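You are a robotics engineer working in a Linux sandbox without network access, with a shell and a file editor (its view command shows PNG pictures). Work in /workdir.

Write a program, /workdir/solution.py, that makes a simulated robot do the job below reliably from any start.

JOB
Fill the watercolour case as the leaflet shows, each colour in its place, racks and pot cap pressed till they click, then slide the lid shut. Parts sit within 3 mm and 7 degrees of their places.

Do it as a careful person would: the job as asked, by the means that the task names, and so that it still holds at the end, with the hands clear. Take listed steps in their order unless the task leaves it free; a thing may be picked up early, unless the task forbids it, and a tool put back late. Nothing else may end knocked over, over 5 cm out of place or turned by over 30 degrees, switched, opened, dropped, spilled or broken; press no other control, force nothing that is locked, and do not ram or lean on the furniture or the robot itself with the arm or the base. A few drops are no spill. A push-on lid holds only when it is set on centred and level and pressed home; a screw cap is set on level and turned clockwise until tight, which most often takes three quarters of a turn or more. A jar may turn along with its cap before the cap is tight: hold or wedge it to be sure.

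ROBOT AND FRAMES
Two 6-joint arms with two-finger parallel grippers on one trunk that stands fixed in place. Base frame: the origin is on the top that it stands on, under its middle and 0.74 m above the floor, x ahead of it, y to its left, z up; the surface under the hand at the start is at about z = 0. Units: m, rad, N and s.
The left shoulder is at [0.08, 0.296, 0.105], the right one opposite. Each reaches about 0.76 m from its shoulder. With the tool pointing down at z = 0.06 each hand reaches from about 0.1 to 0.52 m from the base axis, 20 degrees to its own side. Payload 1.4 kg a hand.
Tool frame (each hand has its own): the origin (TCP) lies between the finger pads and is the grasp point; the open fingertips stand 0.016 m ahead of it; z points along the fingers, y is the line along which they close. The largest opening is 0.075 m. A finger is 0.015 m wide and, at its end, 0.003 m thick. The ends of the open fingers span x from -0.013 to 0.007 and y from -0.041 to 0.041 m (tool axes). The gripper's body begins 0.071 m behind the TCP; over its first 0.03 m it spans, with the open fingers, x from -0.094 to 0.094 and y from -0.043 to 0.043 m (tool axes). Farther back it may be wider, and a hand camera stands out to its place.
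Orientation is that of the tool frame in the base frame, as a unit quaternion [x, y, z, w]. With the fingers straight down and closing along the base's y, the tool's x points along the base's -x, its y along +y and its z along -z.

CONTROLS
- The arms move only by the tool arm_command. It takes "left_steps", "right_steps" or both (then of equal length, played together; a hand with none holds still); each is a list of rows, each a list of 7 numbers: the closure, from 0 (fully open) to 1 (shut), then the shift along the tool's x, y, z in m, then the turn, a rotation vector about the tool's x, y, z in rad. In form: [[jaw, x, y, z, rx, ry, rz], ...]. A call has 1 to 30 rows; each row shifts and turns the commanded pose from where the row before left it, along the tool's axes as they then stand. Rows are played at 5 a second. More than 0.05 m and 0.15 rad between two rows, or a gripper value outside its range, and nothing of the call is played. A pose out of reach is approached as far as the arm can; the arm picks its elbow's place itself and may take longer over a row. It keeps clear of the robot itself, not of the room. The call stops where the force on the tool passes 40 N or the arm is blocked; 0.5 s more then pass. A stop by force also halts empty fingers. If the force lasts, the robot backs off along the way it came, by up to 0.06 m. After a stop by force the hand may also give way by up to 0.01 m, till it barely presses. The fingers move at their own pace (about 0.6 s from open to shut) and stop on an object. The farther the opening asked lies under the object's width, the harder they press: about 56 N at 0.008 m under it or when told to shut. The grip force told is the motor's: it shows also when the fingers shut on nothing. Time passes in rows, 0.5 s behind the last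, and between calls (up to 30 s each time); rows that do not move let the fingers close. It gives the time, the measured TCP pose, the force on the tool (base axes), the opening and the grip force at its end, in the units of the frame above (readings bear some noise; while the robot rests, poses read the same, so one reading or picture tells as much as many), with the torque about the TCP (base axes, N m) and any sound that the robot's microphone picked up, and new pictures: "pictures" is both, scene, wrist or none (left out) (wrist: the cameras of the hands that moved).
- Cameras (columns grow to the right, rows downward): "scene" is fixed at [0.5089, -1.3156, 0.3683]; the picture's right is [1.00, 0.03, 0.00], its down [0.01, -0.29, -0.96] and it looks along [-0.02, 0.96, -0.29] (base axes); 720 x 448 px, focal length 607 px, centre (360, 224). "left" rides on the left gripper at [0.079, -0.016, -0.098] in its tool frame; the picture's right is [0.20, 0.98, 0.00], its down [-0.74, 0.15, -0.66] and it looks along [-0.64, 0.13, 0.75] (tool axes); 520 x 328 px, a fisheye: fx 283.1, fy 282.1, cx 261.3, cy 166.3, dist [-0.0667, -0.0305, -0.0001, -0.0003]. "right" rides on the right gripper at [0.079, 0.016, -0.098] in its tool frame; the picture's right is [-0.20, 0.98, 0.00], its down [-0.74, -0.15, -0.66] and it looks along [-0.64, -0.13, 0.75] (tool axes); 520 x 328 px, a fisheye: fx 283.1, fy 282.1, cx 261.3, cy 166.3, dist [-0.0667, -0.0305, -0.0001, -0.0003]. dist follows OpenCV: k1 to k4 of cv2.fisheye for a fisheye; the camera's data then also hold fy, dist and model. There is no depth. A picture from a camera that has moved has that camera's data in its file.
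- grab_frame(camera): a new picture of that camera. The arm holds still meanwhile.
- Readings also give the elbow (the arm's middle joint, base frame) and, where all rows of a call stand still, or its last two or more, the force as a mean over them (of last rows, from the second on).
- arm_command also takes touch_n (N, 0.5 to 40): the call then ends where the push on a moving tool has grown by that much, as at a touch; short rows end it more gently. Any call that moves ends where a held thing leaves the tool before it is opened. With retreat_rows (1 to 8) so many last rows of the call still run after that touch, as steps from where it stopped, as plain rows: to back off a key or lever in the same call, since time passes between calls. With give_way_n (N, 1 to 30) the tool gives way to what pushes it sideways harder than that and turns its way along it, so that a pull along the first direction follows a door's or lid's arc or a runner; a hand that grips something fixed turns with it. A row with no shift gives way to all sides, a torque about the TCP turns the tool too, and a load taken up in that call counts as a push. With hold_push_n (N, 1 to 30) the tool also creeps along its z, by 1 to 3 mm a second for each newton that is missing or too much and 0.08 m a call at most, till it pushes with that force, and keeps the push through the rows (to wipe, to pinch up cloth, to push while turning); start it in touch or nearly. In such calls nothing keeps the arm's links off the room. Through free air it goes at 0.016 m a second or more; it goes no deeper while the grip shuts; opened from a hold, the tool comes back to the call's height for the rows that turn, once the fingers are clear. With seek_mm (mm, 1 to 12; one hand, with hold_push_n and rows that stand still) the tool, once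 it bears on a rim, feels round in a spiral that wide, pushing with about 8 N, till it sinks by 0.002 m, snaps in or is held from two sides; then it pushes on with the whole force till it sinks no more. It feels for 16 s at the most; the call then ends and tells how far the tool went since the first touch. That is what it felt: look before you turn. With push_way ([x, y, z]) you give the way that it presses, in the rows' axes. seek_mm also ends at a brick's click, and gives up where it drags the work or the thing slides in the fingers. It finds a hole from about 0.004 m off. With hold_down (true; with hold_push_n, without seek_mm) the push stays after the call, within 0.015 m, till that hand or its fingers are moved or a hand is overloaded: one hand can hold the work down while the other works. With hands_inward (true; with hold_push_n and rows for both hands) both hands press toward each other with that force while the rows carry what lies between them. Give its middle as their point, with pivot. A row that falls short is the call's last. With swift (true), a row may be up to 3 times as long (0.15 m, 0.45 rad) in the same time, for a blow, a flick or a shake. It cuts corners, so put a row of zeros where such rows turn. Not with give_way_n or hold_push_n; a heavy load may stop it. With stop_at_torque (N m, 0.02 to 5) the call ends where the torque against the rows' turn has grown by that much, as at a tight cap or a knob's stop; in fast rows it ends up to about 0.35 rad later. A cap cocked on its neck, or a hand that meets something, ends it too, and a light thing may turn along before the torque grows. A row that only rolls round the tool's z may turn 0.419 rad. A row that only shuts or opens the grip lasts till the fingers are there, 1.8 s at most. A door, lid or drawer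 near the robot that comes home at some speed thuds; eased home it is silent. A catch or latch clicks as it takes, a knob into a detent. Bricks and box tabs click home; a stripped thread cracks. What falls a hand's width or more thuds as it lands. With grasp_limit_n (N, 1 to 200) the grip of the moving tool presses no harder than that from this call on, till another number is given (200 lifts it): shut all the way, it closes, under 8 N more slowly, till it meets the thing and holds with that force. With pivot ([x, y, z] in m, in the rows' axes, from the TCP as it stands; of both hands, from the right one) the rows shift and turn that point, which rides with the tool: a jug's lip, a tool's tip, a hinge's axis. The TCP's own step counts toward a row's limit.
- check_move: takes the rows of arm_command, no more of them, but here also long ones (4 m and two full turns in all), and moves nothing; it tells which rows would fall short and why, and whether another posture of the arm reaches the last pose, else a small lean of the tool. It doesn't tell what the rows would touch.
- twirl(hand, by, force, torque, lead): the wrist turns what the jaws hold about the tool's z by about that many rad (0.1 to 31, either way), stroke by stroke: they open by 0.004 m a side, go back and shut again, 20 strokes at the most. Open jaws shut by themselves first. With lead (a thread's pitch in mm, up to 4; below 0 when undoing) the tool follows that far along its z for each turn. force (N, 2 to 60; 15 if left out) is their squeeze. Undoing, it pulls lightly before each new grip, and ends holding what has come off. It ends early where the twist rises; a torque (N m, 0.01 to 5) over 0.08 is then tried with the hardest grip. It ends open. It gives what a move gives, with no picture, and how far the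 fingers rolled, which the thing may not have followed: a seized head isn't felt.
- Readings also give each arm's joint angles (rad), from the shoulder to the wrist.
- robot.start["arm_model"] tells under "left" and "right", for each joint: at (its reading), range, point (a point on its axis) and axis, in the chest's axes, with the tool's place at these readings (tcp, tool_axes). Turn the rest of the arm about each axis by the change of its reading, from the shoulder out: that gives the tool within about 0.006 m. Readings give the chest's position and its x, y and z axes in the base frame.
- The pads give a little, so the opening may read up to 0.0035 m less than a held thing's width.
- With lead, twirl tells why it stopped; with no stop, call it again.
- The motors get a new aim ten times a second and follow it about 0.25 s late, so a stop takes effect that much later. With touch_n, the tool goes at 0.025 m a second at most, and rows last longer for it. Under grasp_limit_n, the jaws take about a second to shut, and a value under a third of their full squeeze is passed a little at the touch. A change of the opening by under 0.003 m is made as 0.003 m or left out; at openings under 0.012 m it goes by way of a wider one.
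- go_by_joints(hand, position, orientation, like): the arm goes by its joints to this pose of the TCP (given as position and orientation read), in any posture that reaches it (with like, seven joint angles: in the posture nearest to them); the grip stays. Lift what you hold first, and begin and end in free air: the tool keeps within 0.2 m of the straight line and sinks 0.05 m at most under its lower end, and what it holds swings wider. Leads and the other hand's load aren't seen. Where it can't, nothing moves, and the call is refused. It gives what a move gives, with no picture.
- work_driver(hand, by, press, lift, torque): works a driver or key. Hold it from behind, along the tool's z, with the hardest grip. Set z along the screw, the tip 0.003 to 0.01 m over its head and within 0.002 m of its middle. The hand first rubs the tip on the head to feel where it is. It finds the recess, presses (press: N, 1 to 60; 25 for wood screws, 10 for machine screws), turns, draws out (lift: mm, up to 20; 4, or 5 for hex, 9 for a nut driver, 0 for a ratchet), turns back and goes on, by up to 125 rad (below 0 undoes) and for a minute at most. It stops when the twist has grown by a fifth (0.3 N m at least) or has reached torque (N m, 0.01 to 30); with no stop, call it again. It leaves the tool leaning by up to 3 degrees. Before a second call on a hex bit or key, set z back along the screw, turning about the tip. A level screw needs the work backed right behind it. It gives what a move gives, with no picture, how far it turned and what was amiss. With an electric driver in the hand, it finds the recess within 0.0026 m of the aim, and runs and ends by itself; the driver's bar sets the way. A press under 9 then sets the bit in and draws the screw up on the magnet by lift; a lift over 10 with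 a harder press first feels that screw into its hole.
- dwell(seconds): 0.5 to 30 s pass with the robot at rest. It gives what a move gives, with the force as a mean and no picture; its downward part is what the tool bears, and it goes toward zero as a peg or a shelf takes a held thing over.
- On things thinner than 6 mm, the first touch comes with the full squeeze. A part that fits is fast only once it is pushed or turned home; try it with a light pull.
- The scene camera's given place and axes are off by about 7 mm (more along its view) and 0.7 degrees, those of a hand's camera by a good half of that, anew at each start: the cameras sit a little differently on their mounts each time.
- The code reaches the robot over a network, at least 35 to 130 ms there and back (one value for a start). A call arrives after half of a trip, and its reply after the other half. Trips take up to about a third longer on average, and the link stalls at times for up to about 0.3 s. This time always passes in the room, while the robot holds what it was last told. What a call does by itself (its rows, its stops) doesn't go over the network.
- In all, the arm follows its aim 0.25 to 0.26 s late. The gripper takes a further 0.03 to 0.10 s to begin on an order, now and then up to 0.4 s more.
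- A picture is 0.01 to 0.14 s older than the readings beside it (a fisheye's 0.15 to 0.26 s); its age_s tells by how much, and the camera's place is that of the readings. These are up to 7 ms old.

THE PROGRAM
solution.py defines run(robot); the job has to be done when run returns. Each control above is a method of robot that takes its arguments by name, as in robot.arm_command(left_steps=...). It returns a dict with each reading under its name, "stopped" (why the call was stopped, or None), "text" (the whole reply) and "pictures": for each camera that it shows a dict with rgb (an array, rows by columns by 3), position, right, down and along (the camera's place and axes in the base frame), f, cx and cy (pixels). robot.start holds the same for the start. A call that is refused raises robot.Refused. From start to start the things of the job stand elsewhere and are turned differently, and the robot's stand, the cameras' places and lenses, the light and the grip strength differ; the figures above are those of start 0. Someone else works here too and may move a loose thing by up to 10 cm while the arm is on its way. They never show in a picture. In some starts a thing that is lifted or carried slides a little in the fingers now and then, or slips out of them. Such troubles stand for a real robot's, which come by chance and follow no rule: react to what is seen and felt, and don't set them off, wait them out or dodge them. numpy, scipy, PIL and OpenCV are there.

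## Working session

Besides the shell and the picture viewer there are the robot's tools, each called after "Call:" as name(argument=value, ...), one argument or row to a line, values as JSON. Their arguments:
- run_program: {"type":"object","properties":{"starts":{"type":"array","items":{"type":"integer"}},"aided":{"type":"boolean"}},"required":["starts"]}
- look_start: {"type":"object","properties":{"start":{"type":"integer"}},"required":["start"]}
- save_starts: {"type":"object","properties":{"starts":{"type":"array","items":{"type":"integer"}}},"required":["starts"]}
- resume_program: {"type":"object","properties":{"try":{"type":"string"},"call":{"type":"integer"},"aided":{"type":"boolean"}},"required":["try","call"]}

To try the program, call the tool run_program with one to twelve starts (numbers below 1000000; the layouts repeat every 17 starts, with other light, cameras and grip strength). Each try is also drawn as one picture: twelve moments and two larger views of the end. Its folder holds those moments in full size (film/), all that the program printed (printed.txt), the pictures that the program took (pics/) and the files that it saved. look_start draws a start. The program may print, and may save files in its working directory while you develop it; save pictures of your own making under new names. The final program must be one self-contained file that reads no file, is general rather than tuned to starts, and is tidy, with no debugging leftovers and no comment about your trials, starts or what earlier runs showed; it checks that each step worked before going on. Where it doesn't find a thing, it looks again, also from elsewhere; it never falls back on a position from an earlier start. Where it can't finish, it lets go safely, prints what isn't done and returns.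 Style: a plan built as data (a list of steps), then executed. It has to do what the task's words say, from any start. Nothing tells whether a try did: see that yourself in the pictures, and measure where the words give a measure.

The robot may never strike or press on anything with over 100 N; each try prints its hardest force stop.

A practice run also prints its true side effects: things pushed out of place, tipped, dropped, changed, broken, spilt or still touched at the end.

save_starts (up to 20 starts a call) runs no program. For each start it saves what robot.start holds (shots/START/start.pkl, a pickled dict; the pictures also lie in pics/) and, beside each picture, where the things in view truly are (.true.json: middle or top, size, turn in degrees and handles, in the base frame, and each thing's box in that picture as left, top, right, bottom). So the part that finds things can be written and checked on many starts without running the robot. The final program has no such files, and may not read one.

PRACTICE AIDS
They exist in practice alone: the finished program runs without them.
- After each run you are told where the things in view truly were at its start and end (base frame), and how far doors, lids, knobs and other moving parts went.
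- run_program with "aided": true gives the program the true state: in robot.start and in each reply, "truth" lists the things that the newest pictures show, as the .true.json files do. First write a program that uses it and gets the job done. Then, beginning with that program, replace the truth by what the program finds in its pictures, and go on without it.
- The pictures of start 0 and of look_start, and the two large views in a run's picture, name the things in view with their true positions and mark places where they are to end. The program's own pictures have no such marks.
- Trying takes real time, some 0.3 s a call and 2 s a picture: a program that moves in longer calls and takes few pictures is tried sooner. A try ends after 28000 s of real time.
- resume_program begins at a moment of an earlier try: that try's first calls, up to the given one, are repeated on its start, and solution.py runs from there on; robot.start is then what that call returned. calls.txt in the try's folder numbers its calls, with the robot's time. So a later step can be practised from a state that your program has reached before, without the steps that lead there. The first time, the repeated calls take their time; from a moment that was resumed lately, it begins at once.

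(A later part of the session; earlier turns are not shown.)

```bash
cd /workdir && cat src/j_grasps.py src/i_find.py
```

```text
# ---------------------------------------------------------------- choosing grasps

HOVER, SPARE, CUP_WALL = 0.055, 0.014, 0.002
AWKWARD = 3.0       # a part that costs more to take is drawn nearer first
TIP = MM * np.array([[-6, 0, 16], [7, 0, 16]])      # the corners of a fingertip, in the tool frame


@dataclass(eq=False)
class Grasp:
    T: np.ndarray       # the tool in the part's frame as it takes hold
    shut: np.ndarray    # the same once the fingers have shut and lined the part up
    opening: float
    width: float
    cost: float         # of taking the part so
    fitting: float      # the cost of leading it into its seat so
    by_rim: bool = False


def across(centre, lever, width, swings, turn=np.eye(4), most=30, skews=(0,), cost=0.0, floor=-np.inf):
    """Grasps that close along the y axis of turn, swung about it from straight down and skewed; in mm and degrees."""
    poses = turn @ rot_y(np.multiply(swings, DEG)) @ DOWN
    poses[:, :3, 3] = MM * (centre - poses[:, :3, 2] * lever)
    grasps = []
    for T, swing in zip(poses @ pose(-PAD), swings):
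        T[2, 3] += max(0, MM * floor - apply(T, TIP)[:, 2].min())
        for skew in skews if abs(swing) < 55 else (0,):
            askew = pose(MM * np.array(centre)) @ rot_z(skew * DEG) @ pose(-MM * np.array(centre))
            grasps.append(Grasp(askew @ T, T, MM * (width + 0.2 * abs(skew)) + SPARE, MM * width,
                                cost + abs(skew) / 20, (swing / 15) ** 2 if abs(swing) <= most else np.inf))
    return grasps


def overturned(kind, grasps):
    """The like of some grasps for a part that lies upside down."""
    return [replace(grasp, T=kind.overturn @ grasp.T, shut=kind.overturn @ grasp.shut, fitting=np.inf) for grasp in grasps]


def astride(kind, back, height, tilt, gap, end):
    """The tool in a cup's frame, tilted from straight down, with one fingertip so far back from its wall and the other a gap away."""
    return shift(0, -kind.half[0] - back, height) @ rot_x(tilt) @ shift(0, gap / 2, 0.016) @ rot_z(end) @ DOWN @ shift(-PAD[0])


def by_the_rim(kind):
    """Slanting grasps of a cup's near wall, for one that is too far away to be taken across."""
    tall = 2 * kind.half[2]
    return [Grasp(astride(kind, 0.005, 0.008, tilt, opening, end), astride(kind, 0, tall - 0.006, 0, CUP_WALL, end), opening, CUP_WALL,
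                  AWKWARD, np.inf, True)
            for tilt, end in zip(*combinations(np.arange(36, 80, 4) * DEG, HALF_TURN)) for opening in [tall / np.sin(tilt) + 0.004]]


ROUND_ABOUT, FROM_ABOVE, ASKEW = np.arange(-180, 180, 7.5), np.arange(-52.5, 53, 7.5), (0, -12, 12)
GRASPS = {
    "pan": across((0, 0, 7), (5, 9, 4), 30, ROUND_ABOUT, skews=ASKEW) + across((0, 0, 7), (5, 9, 2), 20, ROUND_ABOUT, rot_z(np.pi / 2), -1),
    "rack": across((0, 0, 5), (0, 0, 2.5), 37, FROM_ABOVE, skews=ASKEW, floor=1.5),
    "well": across((0, 0, 8.5), (0, 0, 5), 32, ROUND_ABOUT) + by_the_rim(WELL_KIND),
    "pot": across((0, 0, 12), (0, 0, 6), 38, ROUND_ABOUT) + by_the_rim(POT_KIND),
    "cap": across((0, 0, 4.5), (0, 0, 1), 43, FROM_ABOVE, floor=1.2)
    + overturned(CAP_KIND, across((0, 0, 4.5), (0, 0, 1), 43, FROM_ABOVE[FROM_ABOVE <= 0], floor=1.2)),
    "brush": [grasp for end in HALF_TURN for x in (0, -25, 25, -70)
              for grasp in across((x, 0, 0), (0, 0, 0), 9, FROM_ABOVE, rot_z(end), 30 if abs(x) < 30 else -1, cost=abs(x) / 50, floor=-3.7)],
    "lid": across((0, 0, 12), (0, 0, 1), 14, FROM_ABOVE, most=23, skews=ASKEW, floor=6),
    "case": [grasp for end in HALF_TURN
             for centre, width, yaw in [((x, y, 37), 10, 0) for x in (-90, -45, 0, 45, 90) for y in (70, -70)] + [((-124, 0, 37), 8, np.pi / 2)]
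             for grasp in across(centre, (0, 0, 0), width, (0, -15, 15, -30, 30), rot_z(yaw + end), cost=abs(centre[0]) / 100)],
    "board": [grasp for end in HALF_TURN for y in (55, -48)
              for grasp in across((-48, y, 11), (0, 0, 0), 18, FROM_ABOVE, rot_z(np.pi / 2 + end), floor=7.5)],
}


def hover(T, height=HOVER):
    """The pose that a tool pose is approached from."""
    return pose(height * unit(UP - T[..., :3, 2])) @ T


def tool_costs(room, arm, tools, opening, boxes, leeway=0.02):
    """How awkward it is to bring the tool to each pose from its hover; infinite where that can't be done."""
    q = inverse(arm.root, np.array([tools, hover(tools, 0.012), hover(tools)]))
    slack, tilt = arm.slack(q).min(0), tilt_of(tools @ DOWN)
    costs, able = np.full(slack.shape, np.inf), (slack > leeway) & (tilt < 65 * DEG)
    if able.any():
        q = q[:, able]
        gaps = in_batches(lambda some: room.clearance(arm, some, opening, None, boxes, planning=True), q.swapaxes(0, 1), 100).T
        gaps[0] += 0.002
        costs[able] = (np.where(gaps.min(0) > 0.002, ramp(gaps.min(0), 0.006, 0.002) + 2 * ramp(gaps[1:].min(0), 0.006, 0.002), np.inf)
                       + 3 * ramp(arm.self_gap(q[0], opening), 0.014, 0.003) + 1.5 * ramp((q - arm.bend(q))[0, :, 2], 0.7, 0.42)
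                       + 0.03 * np.abs(q[0, :, 4:]) @ (3, 1))
    for T in room.mishaps:
        costs += 1.5 * ramp(norm(tools[..., :3, 3] - T[:3, 3]), 0.12, 0.07) * ramp(norm(norm(tools[..., :3, :3] - T[:3, :3])), 0.6, 0.15)
    return costs + (tilt / (45 * DEG)) ** 2 + 0.6 * ramp(slack, 0.25, 0.02)


def grasp_costs(room, arm, grasps, poses, boxes, taking, seating):
    """How awkward each grasp of a part is at each of its poses."""
    openings = np.array([grasp.opening - 0.004 * seating for grasp in grasps])
    tools = poses @ np.array([grasp.T if taking else grasp.shut for grasp in grasps])[:, None]
    costs = np.zeros(tools.shape[:2]) + np.array([[grasp.cost if taking else 0] for grasp in grasps])
    for opening in np.unique(openings):
        costs[openings == opening] += tool_costs(room, arm, tools[openings == opening], opening, boxes, 0.14 if seating else 0.02)
    return costs


def uneven(room, kind, poses):
    """Whether a part at each pose would lie on or by the edge of a board."""
    rim = kind.rim[::4]
    return np.ptp(room.ground(apply(poses, rim + 0.008 * unit(rim * (1, 1, 0)))), axis=-1) > 0


def free_places(room, part, arms):
    """A few level poses on even ground, clear of other things, that the arms reach with ease."""
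    kind, points = part.kind, bench_points(room)
    points[:, 2] = room.ground(points)
    boxes = [(T, np.subtract(low, high[2] / 2), np.add(high, high[2] / 2)) for T, low, high in room.boxes([part]) if high[2] > BOARD_HEIGHT]
    reaches = np.array([norm(points[:, :2] - arm.root[:2]) for arm in arms])
    places = []
    for arm, reach in zip(arms, reaches):
        for yaw in [0] if kind.round else np.arange(0, (2 if kind is BRUSH_KIND else 1) * np.pi, np.pi / 4):
            poses = pose(points) @ rot_z(heading(points - arm.root) + yaw)
            gaps = room.plan_gap(poses, kind.rim, boxes)
            costs = np.where(gaps > 0.008, 3 * ramp(gaps, 0.04, 0.005), np.inf) + 3 * uneven(room, kind, poses)
            for off in (reach - 0.3, reach - 0.41, reach - 0.52, np.abs(reaches - 0.33).max(0)):
                best = (costs + 8 * np.abs(off) + norm(points - part.middle)).argmin()
                places += [poses[best]] * bool(np.isfinite(costs[best]))
                costs = costs + ramp(norm(points - points[best]), 0.1, 0.03)
    return places


@dataclass
class Move:
    arm: Arm
    grasp: Grasp
    start: np.ndarray       # of the part's equal poses at either end, those that the grasp goes with
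    end: np.ndarray
    cost: float = 0.0       # of taking the part
    last: bool = False      # whether it ends in the seat


def leaning(kind, T, place, degrees):
    """A part at rest at T, and the same tipped onto its edges by so much, about the axes of a level place."""
    middle = apply(T, kind.middle)
    poses = pose(middle) @ rot(degrees * DEG * np.vstack([0 * UP, place[:3, :2].T, -place[:3, :2].T])) @ pose(-middle) @ T
    lows = apply(poses, kind.rim)[..., 2].min(-1)
    return pose(np.outer(lows[0] - lows, UP)) @ poses


def first_move(room, arms, part, seat, fitters=()):
    """The first of the easiest moves, with regrasps where needed, by which one of the fitters seats a part.

    Without a seat the part is to stand upright anywhere. None if there are no such moves.
    """
    kind, holder = part.kind, next((arm for arm in arms if arm.held is part), None)
    grasps = [grasp for grasp in GRASPS[kind.name] if part.T[2, 2] > 0.9 or not grasp.by_rim]
    if holder:      # its fingertips may meet the ground a little before the part does
        grasps.append(replace(holder.grasp, shut=inv(holder.hold) @ shift(z=-0.003), cost=np.inf, fitting=np.inf))
    toppled = len(kind.rests) > 1 and bool(holder or part.T[2, 2] < 0.7)

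    def options(poses, taking, skip=(), seating=False):
        """By arm and grasp, the least cost at some poses, of which the first is preferred, and the equal pose that has it."""
        poses = (np.reshape(poses, (-1, 1, 4, 4)) @ kind.symmetry).reshape(-1, 4, 4)
        costs = np.array([grasp_costs(room, arm, grasps, poses, room.boxes([part, *skip]), taking, seating) for arm in arms])
        costs[..., len(kind.symmetry):] += 1
        tools = poses @ np.array([grasp.T for grasp in grasps])[:, None]
        top = apply(poses[0], kind.middle) + np.abs(poses[0, 2, :3]) @ kind.half * UP
        for lookouts in [tools] * (seating or taking) + [hover(tools)] * taking:
            eyes = np.array([apply(lookouts, arm.mount[:3, 3]) for arm in arms]).reshape(-1, 3)
            costs += 0.7 * room.behind_walls(eyes, top).reshape(costs.shape)
        return [costs.min(-1), poses[costs.argmin(-1)]]

    def stop(place, rest, lean):
        """The options for setting the part down on a place and for taking it again."""
        T = room.settled(kind, place @ rest)
        return options(leaning(kind, T, place, lean) if toppled else T, False), options(T, True)

    def price(a, b):
        return 1.5 + (a[0] + b[0]).min()

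    here, goals = options(part.T, True), []
    if holder:
        here[0] = np.where([[arm is holder and grasp is grasps[-1] for grasp in grasps] for arm in arms], 0, np.inf)
    if seat is not None:
        beneath = [other for other in room.parts if other.seat is not None and other.kind is HOLDERS.get(kind)
                   and norm((other.T - seat)[:2, 3]) < other.kind.half.max()]
        goals = [options(seat, False, beneath, True)]
        goals[0][0] = 2 * goals[0][0] + [[grasp.fitting if arm in fitters else np.inf for grasp in grasps] for arm in arms]
    ways = [(price(here, goal), goal) for goal in goals]
    if np.isfinite(here[0]).any() and min([cost for cost, _ in ways], default=np.inf) > 3.5:
        places = free_places(room, part, arms)
        stops = [stop(place, kind.rests[0], 28) for place in places]
        onward = [(min((price(up, goal) for goal in goals), default=0), down) for down, up in stops]
        ways += [(price(here, down) + cost, down) for cost, down in onward]
        if not any(np.isfinite(cost) for cost, _ in ways):
            ends, lean = HALF_TURN + np.pi / 2 * kind.round, 0 if kind is CAP_KIND else 20
            stops += [stop(place @ rot_z(end), rest, lean) for place in places for end in ends for rest in kind.rests[1:3] * toppled]
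            ways += [(price(here, down) + min(price(up, stand) + cost for cost, stand in onward), down) for down, up in stops]
    cost, there = min(ways, key=lambda way: way[0], default=(np.inf, None))
    if not np.isfinite(cost):
        return None
    best = np.unravel_index((here[0] + there[0]).argmin(), here[0].shape)
    return Move(arms[best[0]], grasps[best[1]], here[1][best], there[1][best], here[0][best], any(there is goal for goal in goals))


def awkward(room, part, move):
    """Whether a part had better be drawn nearer than taken by a move. Just behind a board, a cup's rim can't be hooked."""
    if move.grasp.by_rim and not room.boards[1].covers(part, part.kind.half[0] - 0.0055) and room.boards[1].covers(part, 0.06):
        return True
    return move.cost > AWKWARD + 2.5 * (part.kind.round + move.grasp.by_rim)


def farthest_move(room, arms, part, path):
    """The move that slides a thing farthest along a path of poses, and the poses that it takes it through."""
    grasps, options = [grasp for grasp in GRASPS[part.kind.name] if np.array_equal(grasp.T, grasp.shut)], []
    for arm in arms:
        for poses in path @ part.kind.symmetry[:, None]:
            tools = poses[:, None] @ np.array([grasp.T for grasp in grasps])
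            costs = tool_costs(room, arm, tools[0], grasps[0].opening, room.boxes([part]))
            able = np.isfinite(tool_costs(room, arm, tools, grasps[0].opening, []))
            for grasp, cost, count, T in zip(grasps, costs, np.cumprod(able, 0).sum(0), tools[0]):
                options.append((cost + grasp.cost + 3 * norm(T[:3, 3] - arm.root) - count, arm, grasp, poses[:count]))
    cost, arm, grasp, poses = min(options, key=lambda option: option[0])
    if not np.isfinite(cost) or len(poses) < 2:
        raise Trouble(f"the {part.kind.name} is out of reach")
    return Move(arm, grasp, poses[0], poses[-1]), poses


# ---------------------------------------------------------------- finding the parts

VIEW_NOISE = np.diag([0.001, 0.001, 0.0004, 0.004, 0.004, 0.01]) ** 2
PLAN_HEIGHTS = MM * np.array([11, 15.5, 22, 30])


def top_tone(view, kind, T):
    """The tone of the middle of a part's upper face, on the scale of the ground round it; None if hidden."""
    top = np.abs(T[2, :3]) > 0.7
    spots = np.c_[(*combinations(*([np.sign(T[2, k])] if top[k] else np.linspace(-0.55, 0.55, 5) for k in range(3))),)]
    middle = kind.middle - (0.02, 0, 0) * np.array(kind is BRUSH_KIND)
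    face = view.project(apply(T, middle + spots * kind.half))
    ground = view.project(apply(T, middle) * (1, 1, 0) + ring(38, 0, ANY)[:, :3])
    face, ground = (sample(view.tone, pixels)[view.sees(pixels)] for pixels in (face, ground))
    return TABLE_TONE * np.median(face, 0) / np.median(ground.max(1)) if len(face) > 8 < len(ground) else None


def depth_noise(view, kind, T):
    """One picture tells a small part's distance only roughly."""
    ray = np.r_[unit(apply(T, kind.middle) - view.eye), 0, 0, 0]
    return np.outer(ray, ray) * (0.00003 / kind.half.max()) ** 2


def examine(kind, T, views, spread, wire=None, noise=VIEW_NOISE, **options):
    """A part as fitted near T in several views, scored by how well they bear it out."""
    doubt, scores, weights, tones = np.diag(np.square(spread)), [], [], []
    for view in views:
        error = noise + depth_noise(view, kind, T) * (wire is not None)
        found = fit(view, wire or kind.wire, T, doubt + error, (9, 6, 4, 2.5), paint_at(view, kind, T), **options)
        share = found.count / len((wire or kind.wire)(apply(inv(T), view.eye), T[2, :3]))
        if share < 0.3:
            continue
        scores.append(found.score)
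        weights.append(share ** 2 * (0.05 + worth(view, apply(T, kind.middle))))
        tones.append(top_tone(view, kind, found.T))
        if found.score > 0.3:
            T = nudge(T, doubt @ np.linalg.solve(doubt + error, between(T, found.T)))
            doubt = np.linalg.inv(np.linalg.inv(doubt) + np.linalg.solve(np.eye(6) + found.info @ error, found.info))
    tones = [tone for tone in tones if tone is not None]
    return Part(kind, T, np.dot(scores, weights) / (sum(weights) + 0.02), np.median(tones, 0) if tones else None)


def best_views(views, kind, T, count=3):
    corners = apply(T, np.vstack([kind.corners[:8], kind.middle]))
    worths = [worth(view, corners).mean() * view.sees(view.project(corners)).mean() ** 2 for view in views]
    return [views[k] for k in np.argsort(worths)[::-1][:count] if worths[k] > 0.15 * max(worths)]


def resting_part(room, kind, T, views):
    """The part that lies at about the level pose T, flat or leaning on an edge."""
    guesses = [room.settled(kind, T, grow) for grow in (0.002, -0.002)]
    views, parts = best_views(views, kind, guesses[0]), []
    for guess in guesses[:1 + (norm(between(*guesses)[3:]) > 0.05)]:
        spread = (0.003, 0.003, 0.0003, 0.008, 0.008, min(0.1, 0.003 / kind.half.max()))
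        if kind is LID_KIND or norm(between(T, guess)[3:]) > 0.03:
            spread = np.maximum(spread, (0, 0, 0.0015, 0.04, 0.04, 0))
        parts.append(examine(kind, guess, views, spread))
    return parts[-1] if parts[-1].score > parts[0].score + 0.04 else parts[0]


def propped_parts(room, kind, T, views):
    """The parts that may lie at about the level pose T with one side up on another part."""
    T = room.settled(kind, T)
    middle, views, guesses = apply(T, kind.middle), best_views(views, kind, T), []
    for side in np.vstack([sign * (T[:3, :3] * kind.half).T[np.abs(T[2, :3]) < 0.7] for sign in (1, -1)]):
        lean = min(0.006 / norm(side), 0.4)
        guesses.append(pose(middle + lean * norm(side) * UP) @ rot(lean * np.cross(unit(side), UP)) @ pose(-middle) @ T)
    parts = [examine(kind, guess, views, (0.004, 0.004, 0.002, 0.08, 0.08, 0.08)) for guess in guesses]
    return [replace(part, score=part.score - 0.07) for part in parts]


def merit(room, part):
    """A part's score, less for a wrong colour, as of a pan whose paint another one has."""
    if part.kind is LID_KIND:
        return part.score
    if part.tone is None:
        return part.score - 0.15
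    strange = unlike(part.tone, TOP_TONES[part.kind.name])
    if part.kind is PAN_KIND and part.T[2, 2] > 0.7:
        part.paints = [part.tone]
        strange = match_paints(room.parts + [part])[1] - match_paints(room.parts)[1]
    return part.score - 0.02 * max(0, strange - 4)


def candidates(room, views, kind, rest, plan_at):
    """Level poses at which a part may lie one way up, the likeliest first."""
    if kind is BRUSH_KIND:
        return [T @ rot_z(end) @ shift(-MM * (BRUSH_BUTT + BRUSH_NECK) / 2) @ rest
                for T in red_streaks(views, room.bench) for end in HALF_TURN]
    wire = kind.wire(apply(inv(rest), 9 * UP), rest[2, :3])
    wire = np.c_[apply(rest, wire[:, :3]), wire[:, 3:6] @ rest[:3, :3].T]
    plan = plan_at(PLAN_HEIGHTS[np.abs(PLAN_HEIGHTS - np.median(wire[:, 2]) - MM * kind.propped).argmin()])
    standing = abs(rest[2, 2]) > 0.9
    places = plan.blue_spots() if kind is CAP_KIND and standing else []
    places += plan.peaks(wire, 0 if kind.round and standing else np.pi)
    return [level(T) @ rot_z(end) @ rest for T in places for end in HALF_TURN[:2 - standing]]


def parts_in_case(room, kind, rest, views, plans, leaning):
    """The parts that may have fallen into the case and lie there about one way up, or lean far over from that."""
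    leans = rot(apply(rot_z(np.arange(6) * np.pi / 3), np.array([0.6, 0, 0]))) if leaning else [np.eye(4)]
    guesses = []
    for floor, plan_at in plans.items() if views else ():
        places = [T for T in candidates(room, views, kind, rest, plan_at) if room.case.covers(Part(kind, T)) and room.vacant(Part(kind, T))]
        for T in places[:2 if leaning else 5]:
            middle = apply(T, kind.middle)
            guesses += [pose(middle + floor * UP) @ lean @ pose(-middle) @ T for lean in leans]
    parts = [examine(kind, T, views, (0.003, 0.003, 0.004, 0.25, 0.25, 0.15), hidden=room.behind_walls) for T in guesses]
    return list(filter(room.bears, parts))


def find_parts(room, views, points, case_views=(), hints=(), least=0.45):
    """Add to the room's parts those missing ones that the views show among the points, or in the case.

    The hints are parts that fewer views have shown; they still count for something, since glare may hide a part.
    """
    hulls = [apply(room.case.T, CASE_KIND.corners), apply(room.leaflet, MM * leaflet_corners())]
    views = [view.without(hulls) for view in views]

    def plans(views, ground, points):
        return cache(lambda height: Mosaic(views, ground, points[:, :2].min(0), points[:, :2].max(0), height))

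    def belief(part):
        """A part's merit, less if it lies in an unlikely way or place, or where a close look has found none."""
        ups = np.abs(part.T[2, :3]) > 0.7
        unlikely = 0 if part.T[2, 2] > 0.7 or part.kind is BRUSH_KIND else 0.08 if ups[0] or part.kind.round else 0.15
        if room.case.covers(part) and not any(other.kind is part.kind and other.seat is None for other in room.carried):
            unlikely += 0.2
        misses = sum(kind is part.kind and norm(place - part.middle) < 0.012 for kind, place in room.phantoms)
        return merit(room, part) - unlikely - 0.07 * min(misses, 2)

    def rank(part):
        return belief(part) - 0.12 * room.case.covers(part)     # the case is full of edges that deceive

    plan_at = plans(views, room.ground, points)
    floors = {z: plans(case_views, lambda points, soft, z=z: z + 0 * points[..., 0], hulls[0]) for z in MM * np.array([FLOOR + 1, 21, 28, 36])}
    for kinds in LOOK_ALIKES:
        found = [replace(hint, score=hint.score - 0.1) for hint in hints if hint.kind in kinds and not room.case.covers(hint)]
        for way_up, leaning in [(k, False) for k in range(len(kinds[0].rests))] + [(0, True)]:
            for kind in filter(room.missing, kinds):
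                rest, outside, inside = kind.rests[way_up], views, case_views
                if way_up:      # a part that has fallen over looks like any white corner
                    white = [apply(part.T, bar) for part in room.parts for bar in WHITE_BARS.get(part.kind, ())]
                    outside, inside = ([view.without(white) for view in some] for some in (views, case_views))
                if not leaning:
                    places = [T for T in candidates(room, views, kind, rest, plan_at) if room.vacant(Part(kind, T))]
                    count = 90 if kind.round and way_up and room.mishaps else 2 * room.missing(kind) + 8
                    found += [resting_part(room, kind, T, outside) for T in places[:count]]
                elif room.mishaps and kind in (RACK_KIND, LID_KIND):
                    level_ones = [part for part in found if part.kind is kind and room.vacant(part) and not room.case.covers(part)]
                    for part in sorted(level_ones, key=rank)[-4:]:
                        found += propped_parts(room, kind, levelled(part.T), outside)
                found += parts_in_case(room, kind, rest, inside, floors, leaning)
            for part in sorted(found, key=rank, reverse=True):
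                if room.missing(part.kind) and (belief(part) > least if leaning else rank(part) > 0.56) and room.vacant(part):
                    room.parts.append(replace(part, score=belief(part)))
    room.name_paints()
```

```bash
cd /workdir && python3 - <<'E'
from ed import *
sub('src/c_scene.py','''"""Of the level shifts up to reach, lengthwise and across, and the turns up to turn degrees of a thing this size, the one on most edges."""''',
'''"""The pose on most edges for a thing of this size, up to reach, lengthwise and across, and up to turn degrees from T."""''')
sub('src/i_find.py','''    floors = {z: plans(case_views, lambda points, soft, z=z: z + 0 * points[..., 0], hulls[0]) for z in MM * np.array([FLOOR + 1, 21, 28, 36])}
''','''    floors = {z: plans(case_views, lambda points, soft, z=z: z + 0 * points[..., 0], hulls[0])
              for z in MM * np.array([FLOOR + 1, 21, 28, 36])}
''')
sub('src/j_grasps.py','''FROM_ABOVE, rot_z(end), 30 if abs(x) < 30 else -1, cost=abs(x) / 50, floor=-3.7)],
''','''FROM_ABOVE, rot_z(end), 30 if abs(x) < 30 else -1,
                                  cost=abs(x) / 50, floor=-3.7)],
''')
sub('src/j_grasps.py','''    "case": [grasp for end in HALF_TURN
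             for centre, width, yaw in [((x, y, 37), 10, 0) for x in (-90, -45, 0, 45, 90) for y in (70, -70)] + [((-124, 0, 37), 8, np.pi / 2)]
''','''    "case": [grasp for end in HALF_TURN for centre, width, yaw in WALL_SPOTS
''')
sub('src/j_grasps.py','''GRASPS = {
''','''WALL_SPOTS = [((x, y, 37), 10, 0) for x in (-90, -45, 0, 45, 90) for y in (70, -70)] + [((-124, 0, 37), 8, np.pi / 2)]
GRASPS = {
''')
sub('src/j_slides.py','''    gains -= 2 * norm(ways) + 3 * norm(spots * (ups == 0))[:, None, None] + 4 * ramp(norm(downhill), 0.12, 0.2) * (1 + unit(ways) @ unit(downhill))
''','''    gains -= 2 * norm(ways) + 3 * norm(spots * (ups == 0))[:, None, None]
    gains -= 4 * ramp(norm(downhill), 0.12, 0.2) * (1 + unit(ways) @ unit(downhill))
''')
sub('src/k_handler.py','''        worths = apart + 0.8 * rays[:, 2] - 0.06 * np.abs(q - arm.q).max(1) - 0.4 * room.behind_walls(point + 0.15 * rays, point + 0.003 * UP)
''','''        hidden = room.behind_walls(point + 0.15 * rays, point + 0.003 * UP)
        worths = apart + 0.8 * rays[:, 2] - 0.06 * np.abs(q - arm.q).max(1) - 0.4 * hidden
''')
sub('src/k_handler.py','''            drag = best_drag(room, self.hands, part, lambda poses: cost_of(poses) + 0.8 * uneven(room, kind, poses) * (kind is not LID_KIND))
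''','''            drag = best_drag(room, self.hands, part,
                             lambda poses: cost_of(poses) + 0.8 * uneven(room, kind, poses) * (kind is not LID_KIND))
''')
sub('src/l_worker.py','''        for last_look in (False, True):
            parts = [part for part in self.room.parts if part.kind is step.kind and part.seat is None and part.colour in (step.colour, None)]
            if parts:
                return min(parts, key=lambda part: norm(part.middle - self.room.case.middle) if part.colour == step.colour else 2 - part.score)
''','''        room = self.room
        for last_look in (False, True):
            parts = [part for part in room.parts if part.kind is step.kind and part.seat is None and part.colour in (step.colour, None)]
            if parts:
                return min(parts, key=lambda part: norm(part.middle - room.case.middle) if part.colour == step.colour else 2 - part.score)
''')
sub('src/l_worker.py','''            arm.glide(*(tool_at(*station) for station in stations), point=apply(hold, LID_CORNER), forces=forces @ case[:3, :3].T, **options)
''','''            tools = [tool_at(*station) for station in stations]
            arm.glide(*tools, point=apply(hold, LID_CORNER), forces=forces @ case[:3, :3].T, **options)
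''')
E
sed -n 74,90p src/j_slides.py; python3 final.py && cp final_solution.py solution.py && python3 -c "import solution; print(len(solution.PLAN), len(solution.GRASPS['case']))"; rm -rf bak/18_src; cp -r src bak/18_src
```

```text
        return box_distance(apply(inv(T) @ part.T, kind.surface)[:, :2], MM * np.array(low[:2]), MM * np.array(high[:2])).min() < -0.004

    in_the_way = [(T, low, high) for T, low, high in room.boxes([part])
                  if T[2, 3] + MM * high[2] > underside + 0.002 and not lies_over(T, low, high)]
    ups = np.sign(part.T[2, :3]) * (np.abs(part.T[2, :3]) == np.abs(part.T[2, :3]).max())
    spots = np.c_[(*combinations(*(up * half if up else around(max(half - 0.015, 0), 0.04) for up, half in zip(ups, kind.half))),)]
    points, ways = apply(part.T, kind.middle + spots), fan(8)
    gains = gains_at(room, part, dragged(part, points[:, None, None], ways), cost_of, in_the_way)
    downhill = (part.T[:3, :3] @ ups) * (1, 1, 0)      # the fingertip holds on a slope only if it draws uphill
    gains -= 2 * norm(ways) + 3 * norm(spots * (ups == 0))[:, None, None]
    gains -= 4 * ramp(norm(downhill), 0.12, 0.2) * (1 + unit(ways) @ unit(downhill))
    boxes = room.boxes([part]) + [(part.T, *box) for box in kind.boxes[1:]]

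    @cache
    def touches(arm, spot):
        tools = rot_z(heading(points[spot] - arm.root)) @ SLANTS
        tools = pose(points[spot]) @ tools @ pose(-fingertip(tools))
unused globals []
unused in rack_wire {'eye'}
unused methods []
unread attrs set()
3243 lines; longest 140 ; over 140: 0
[]
25 110
```

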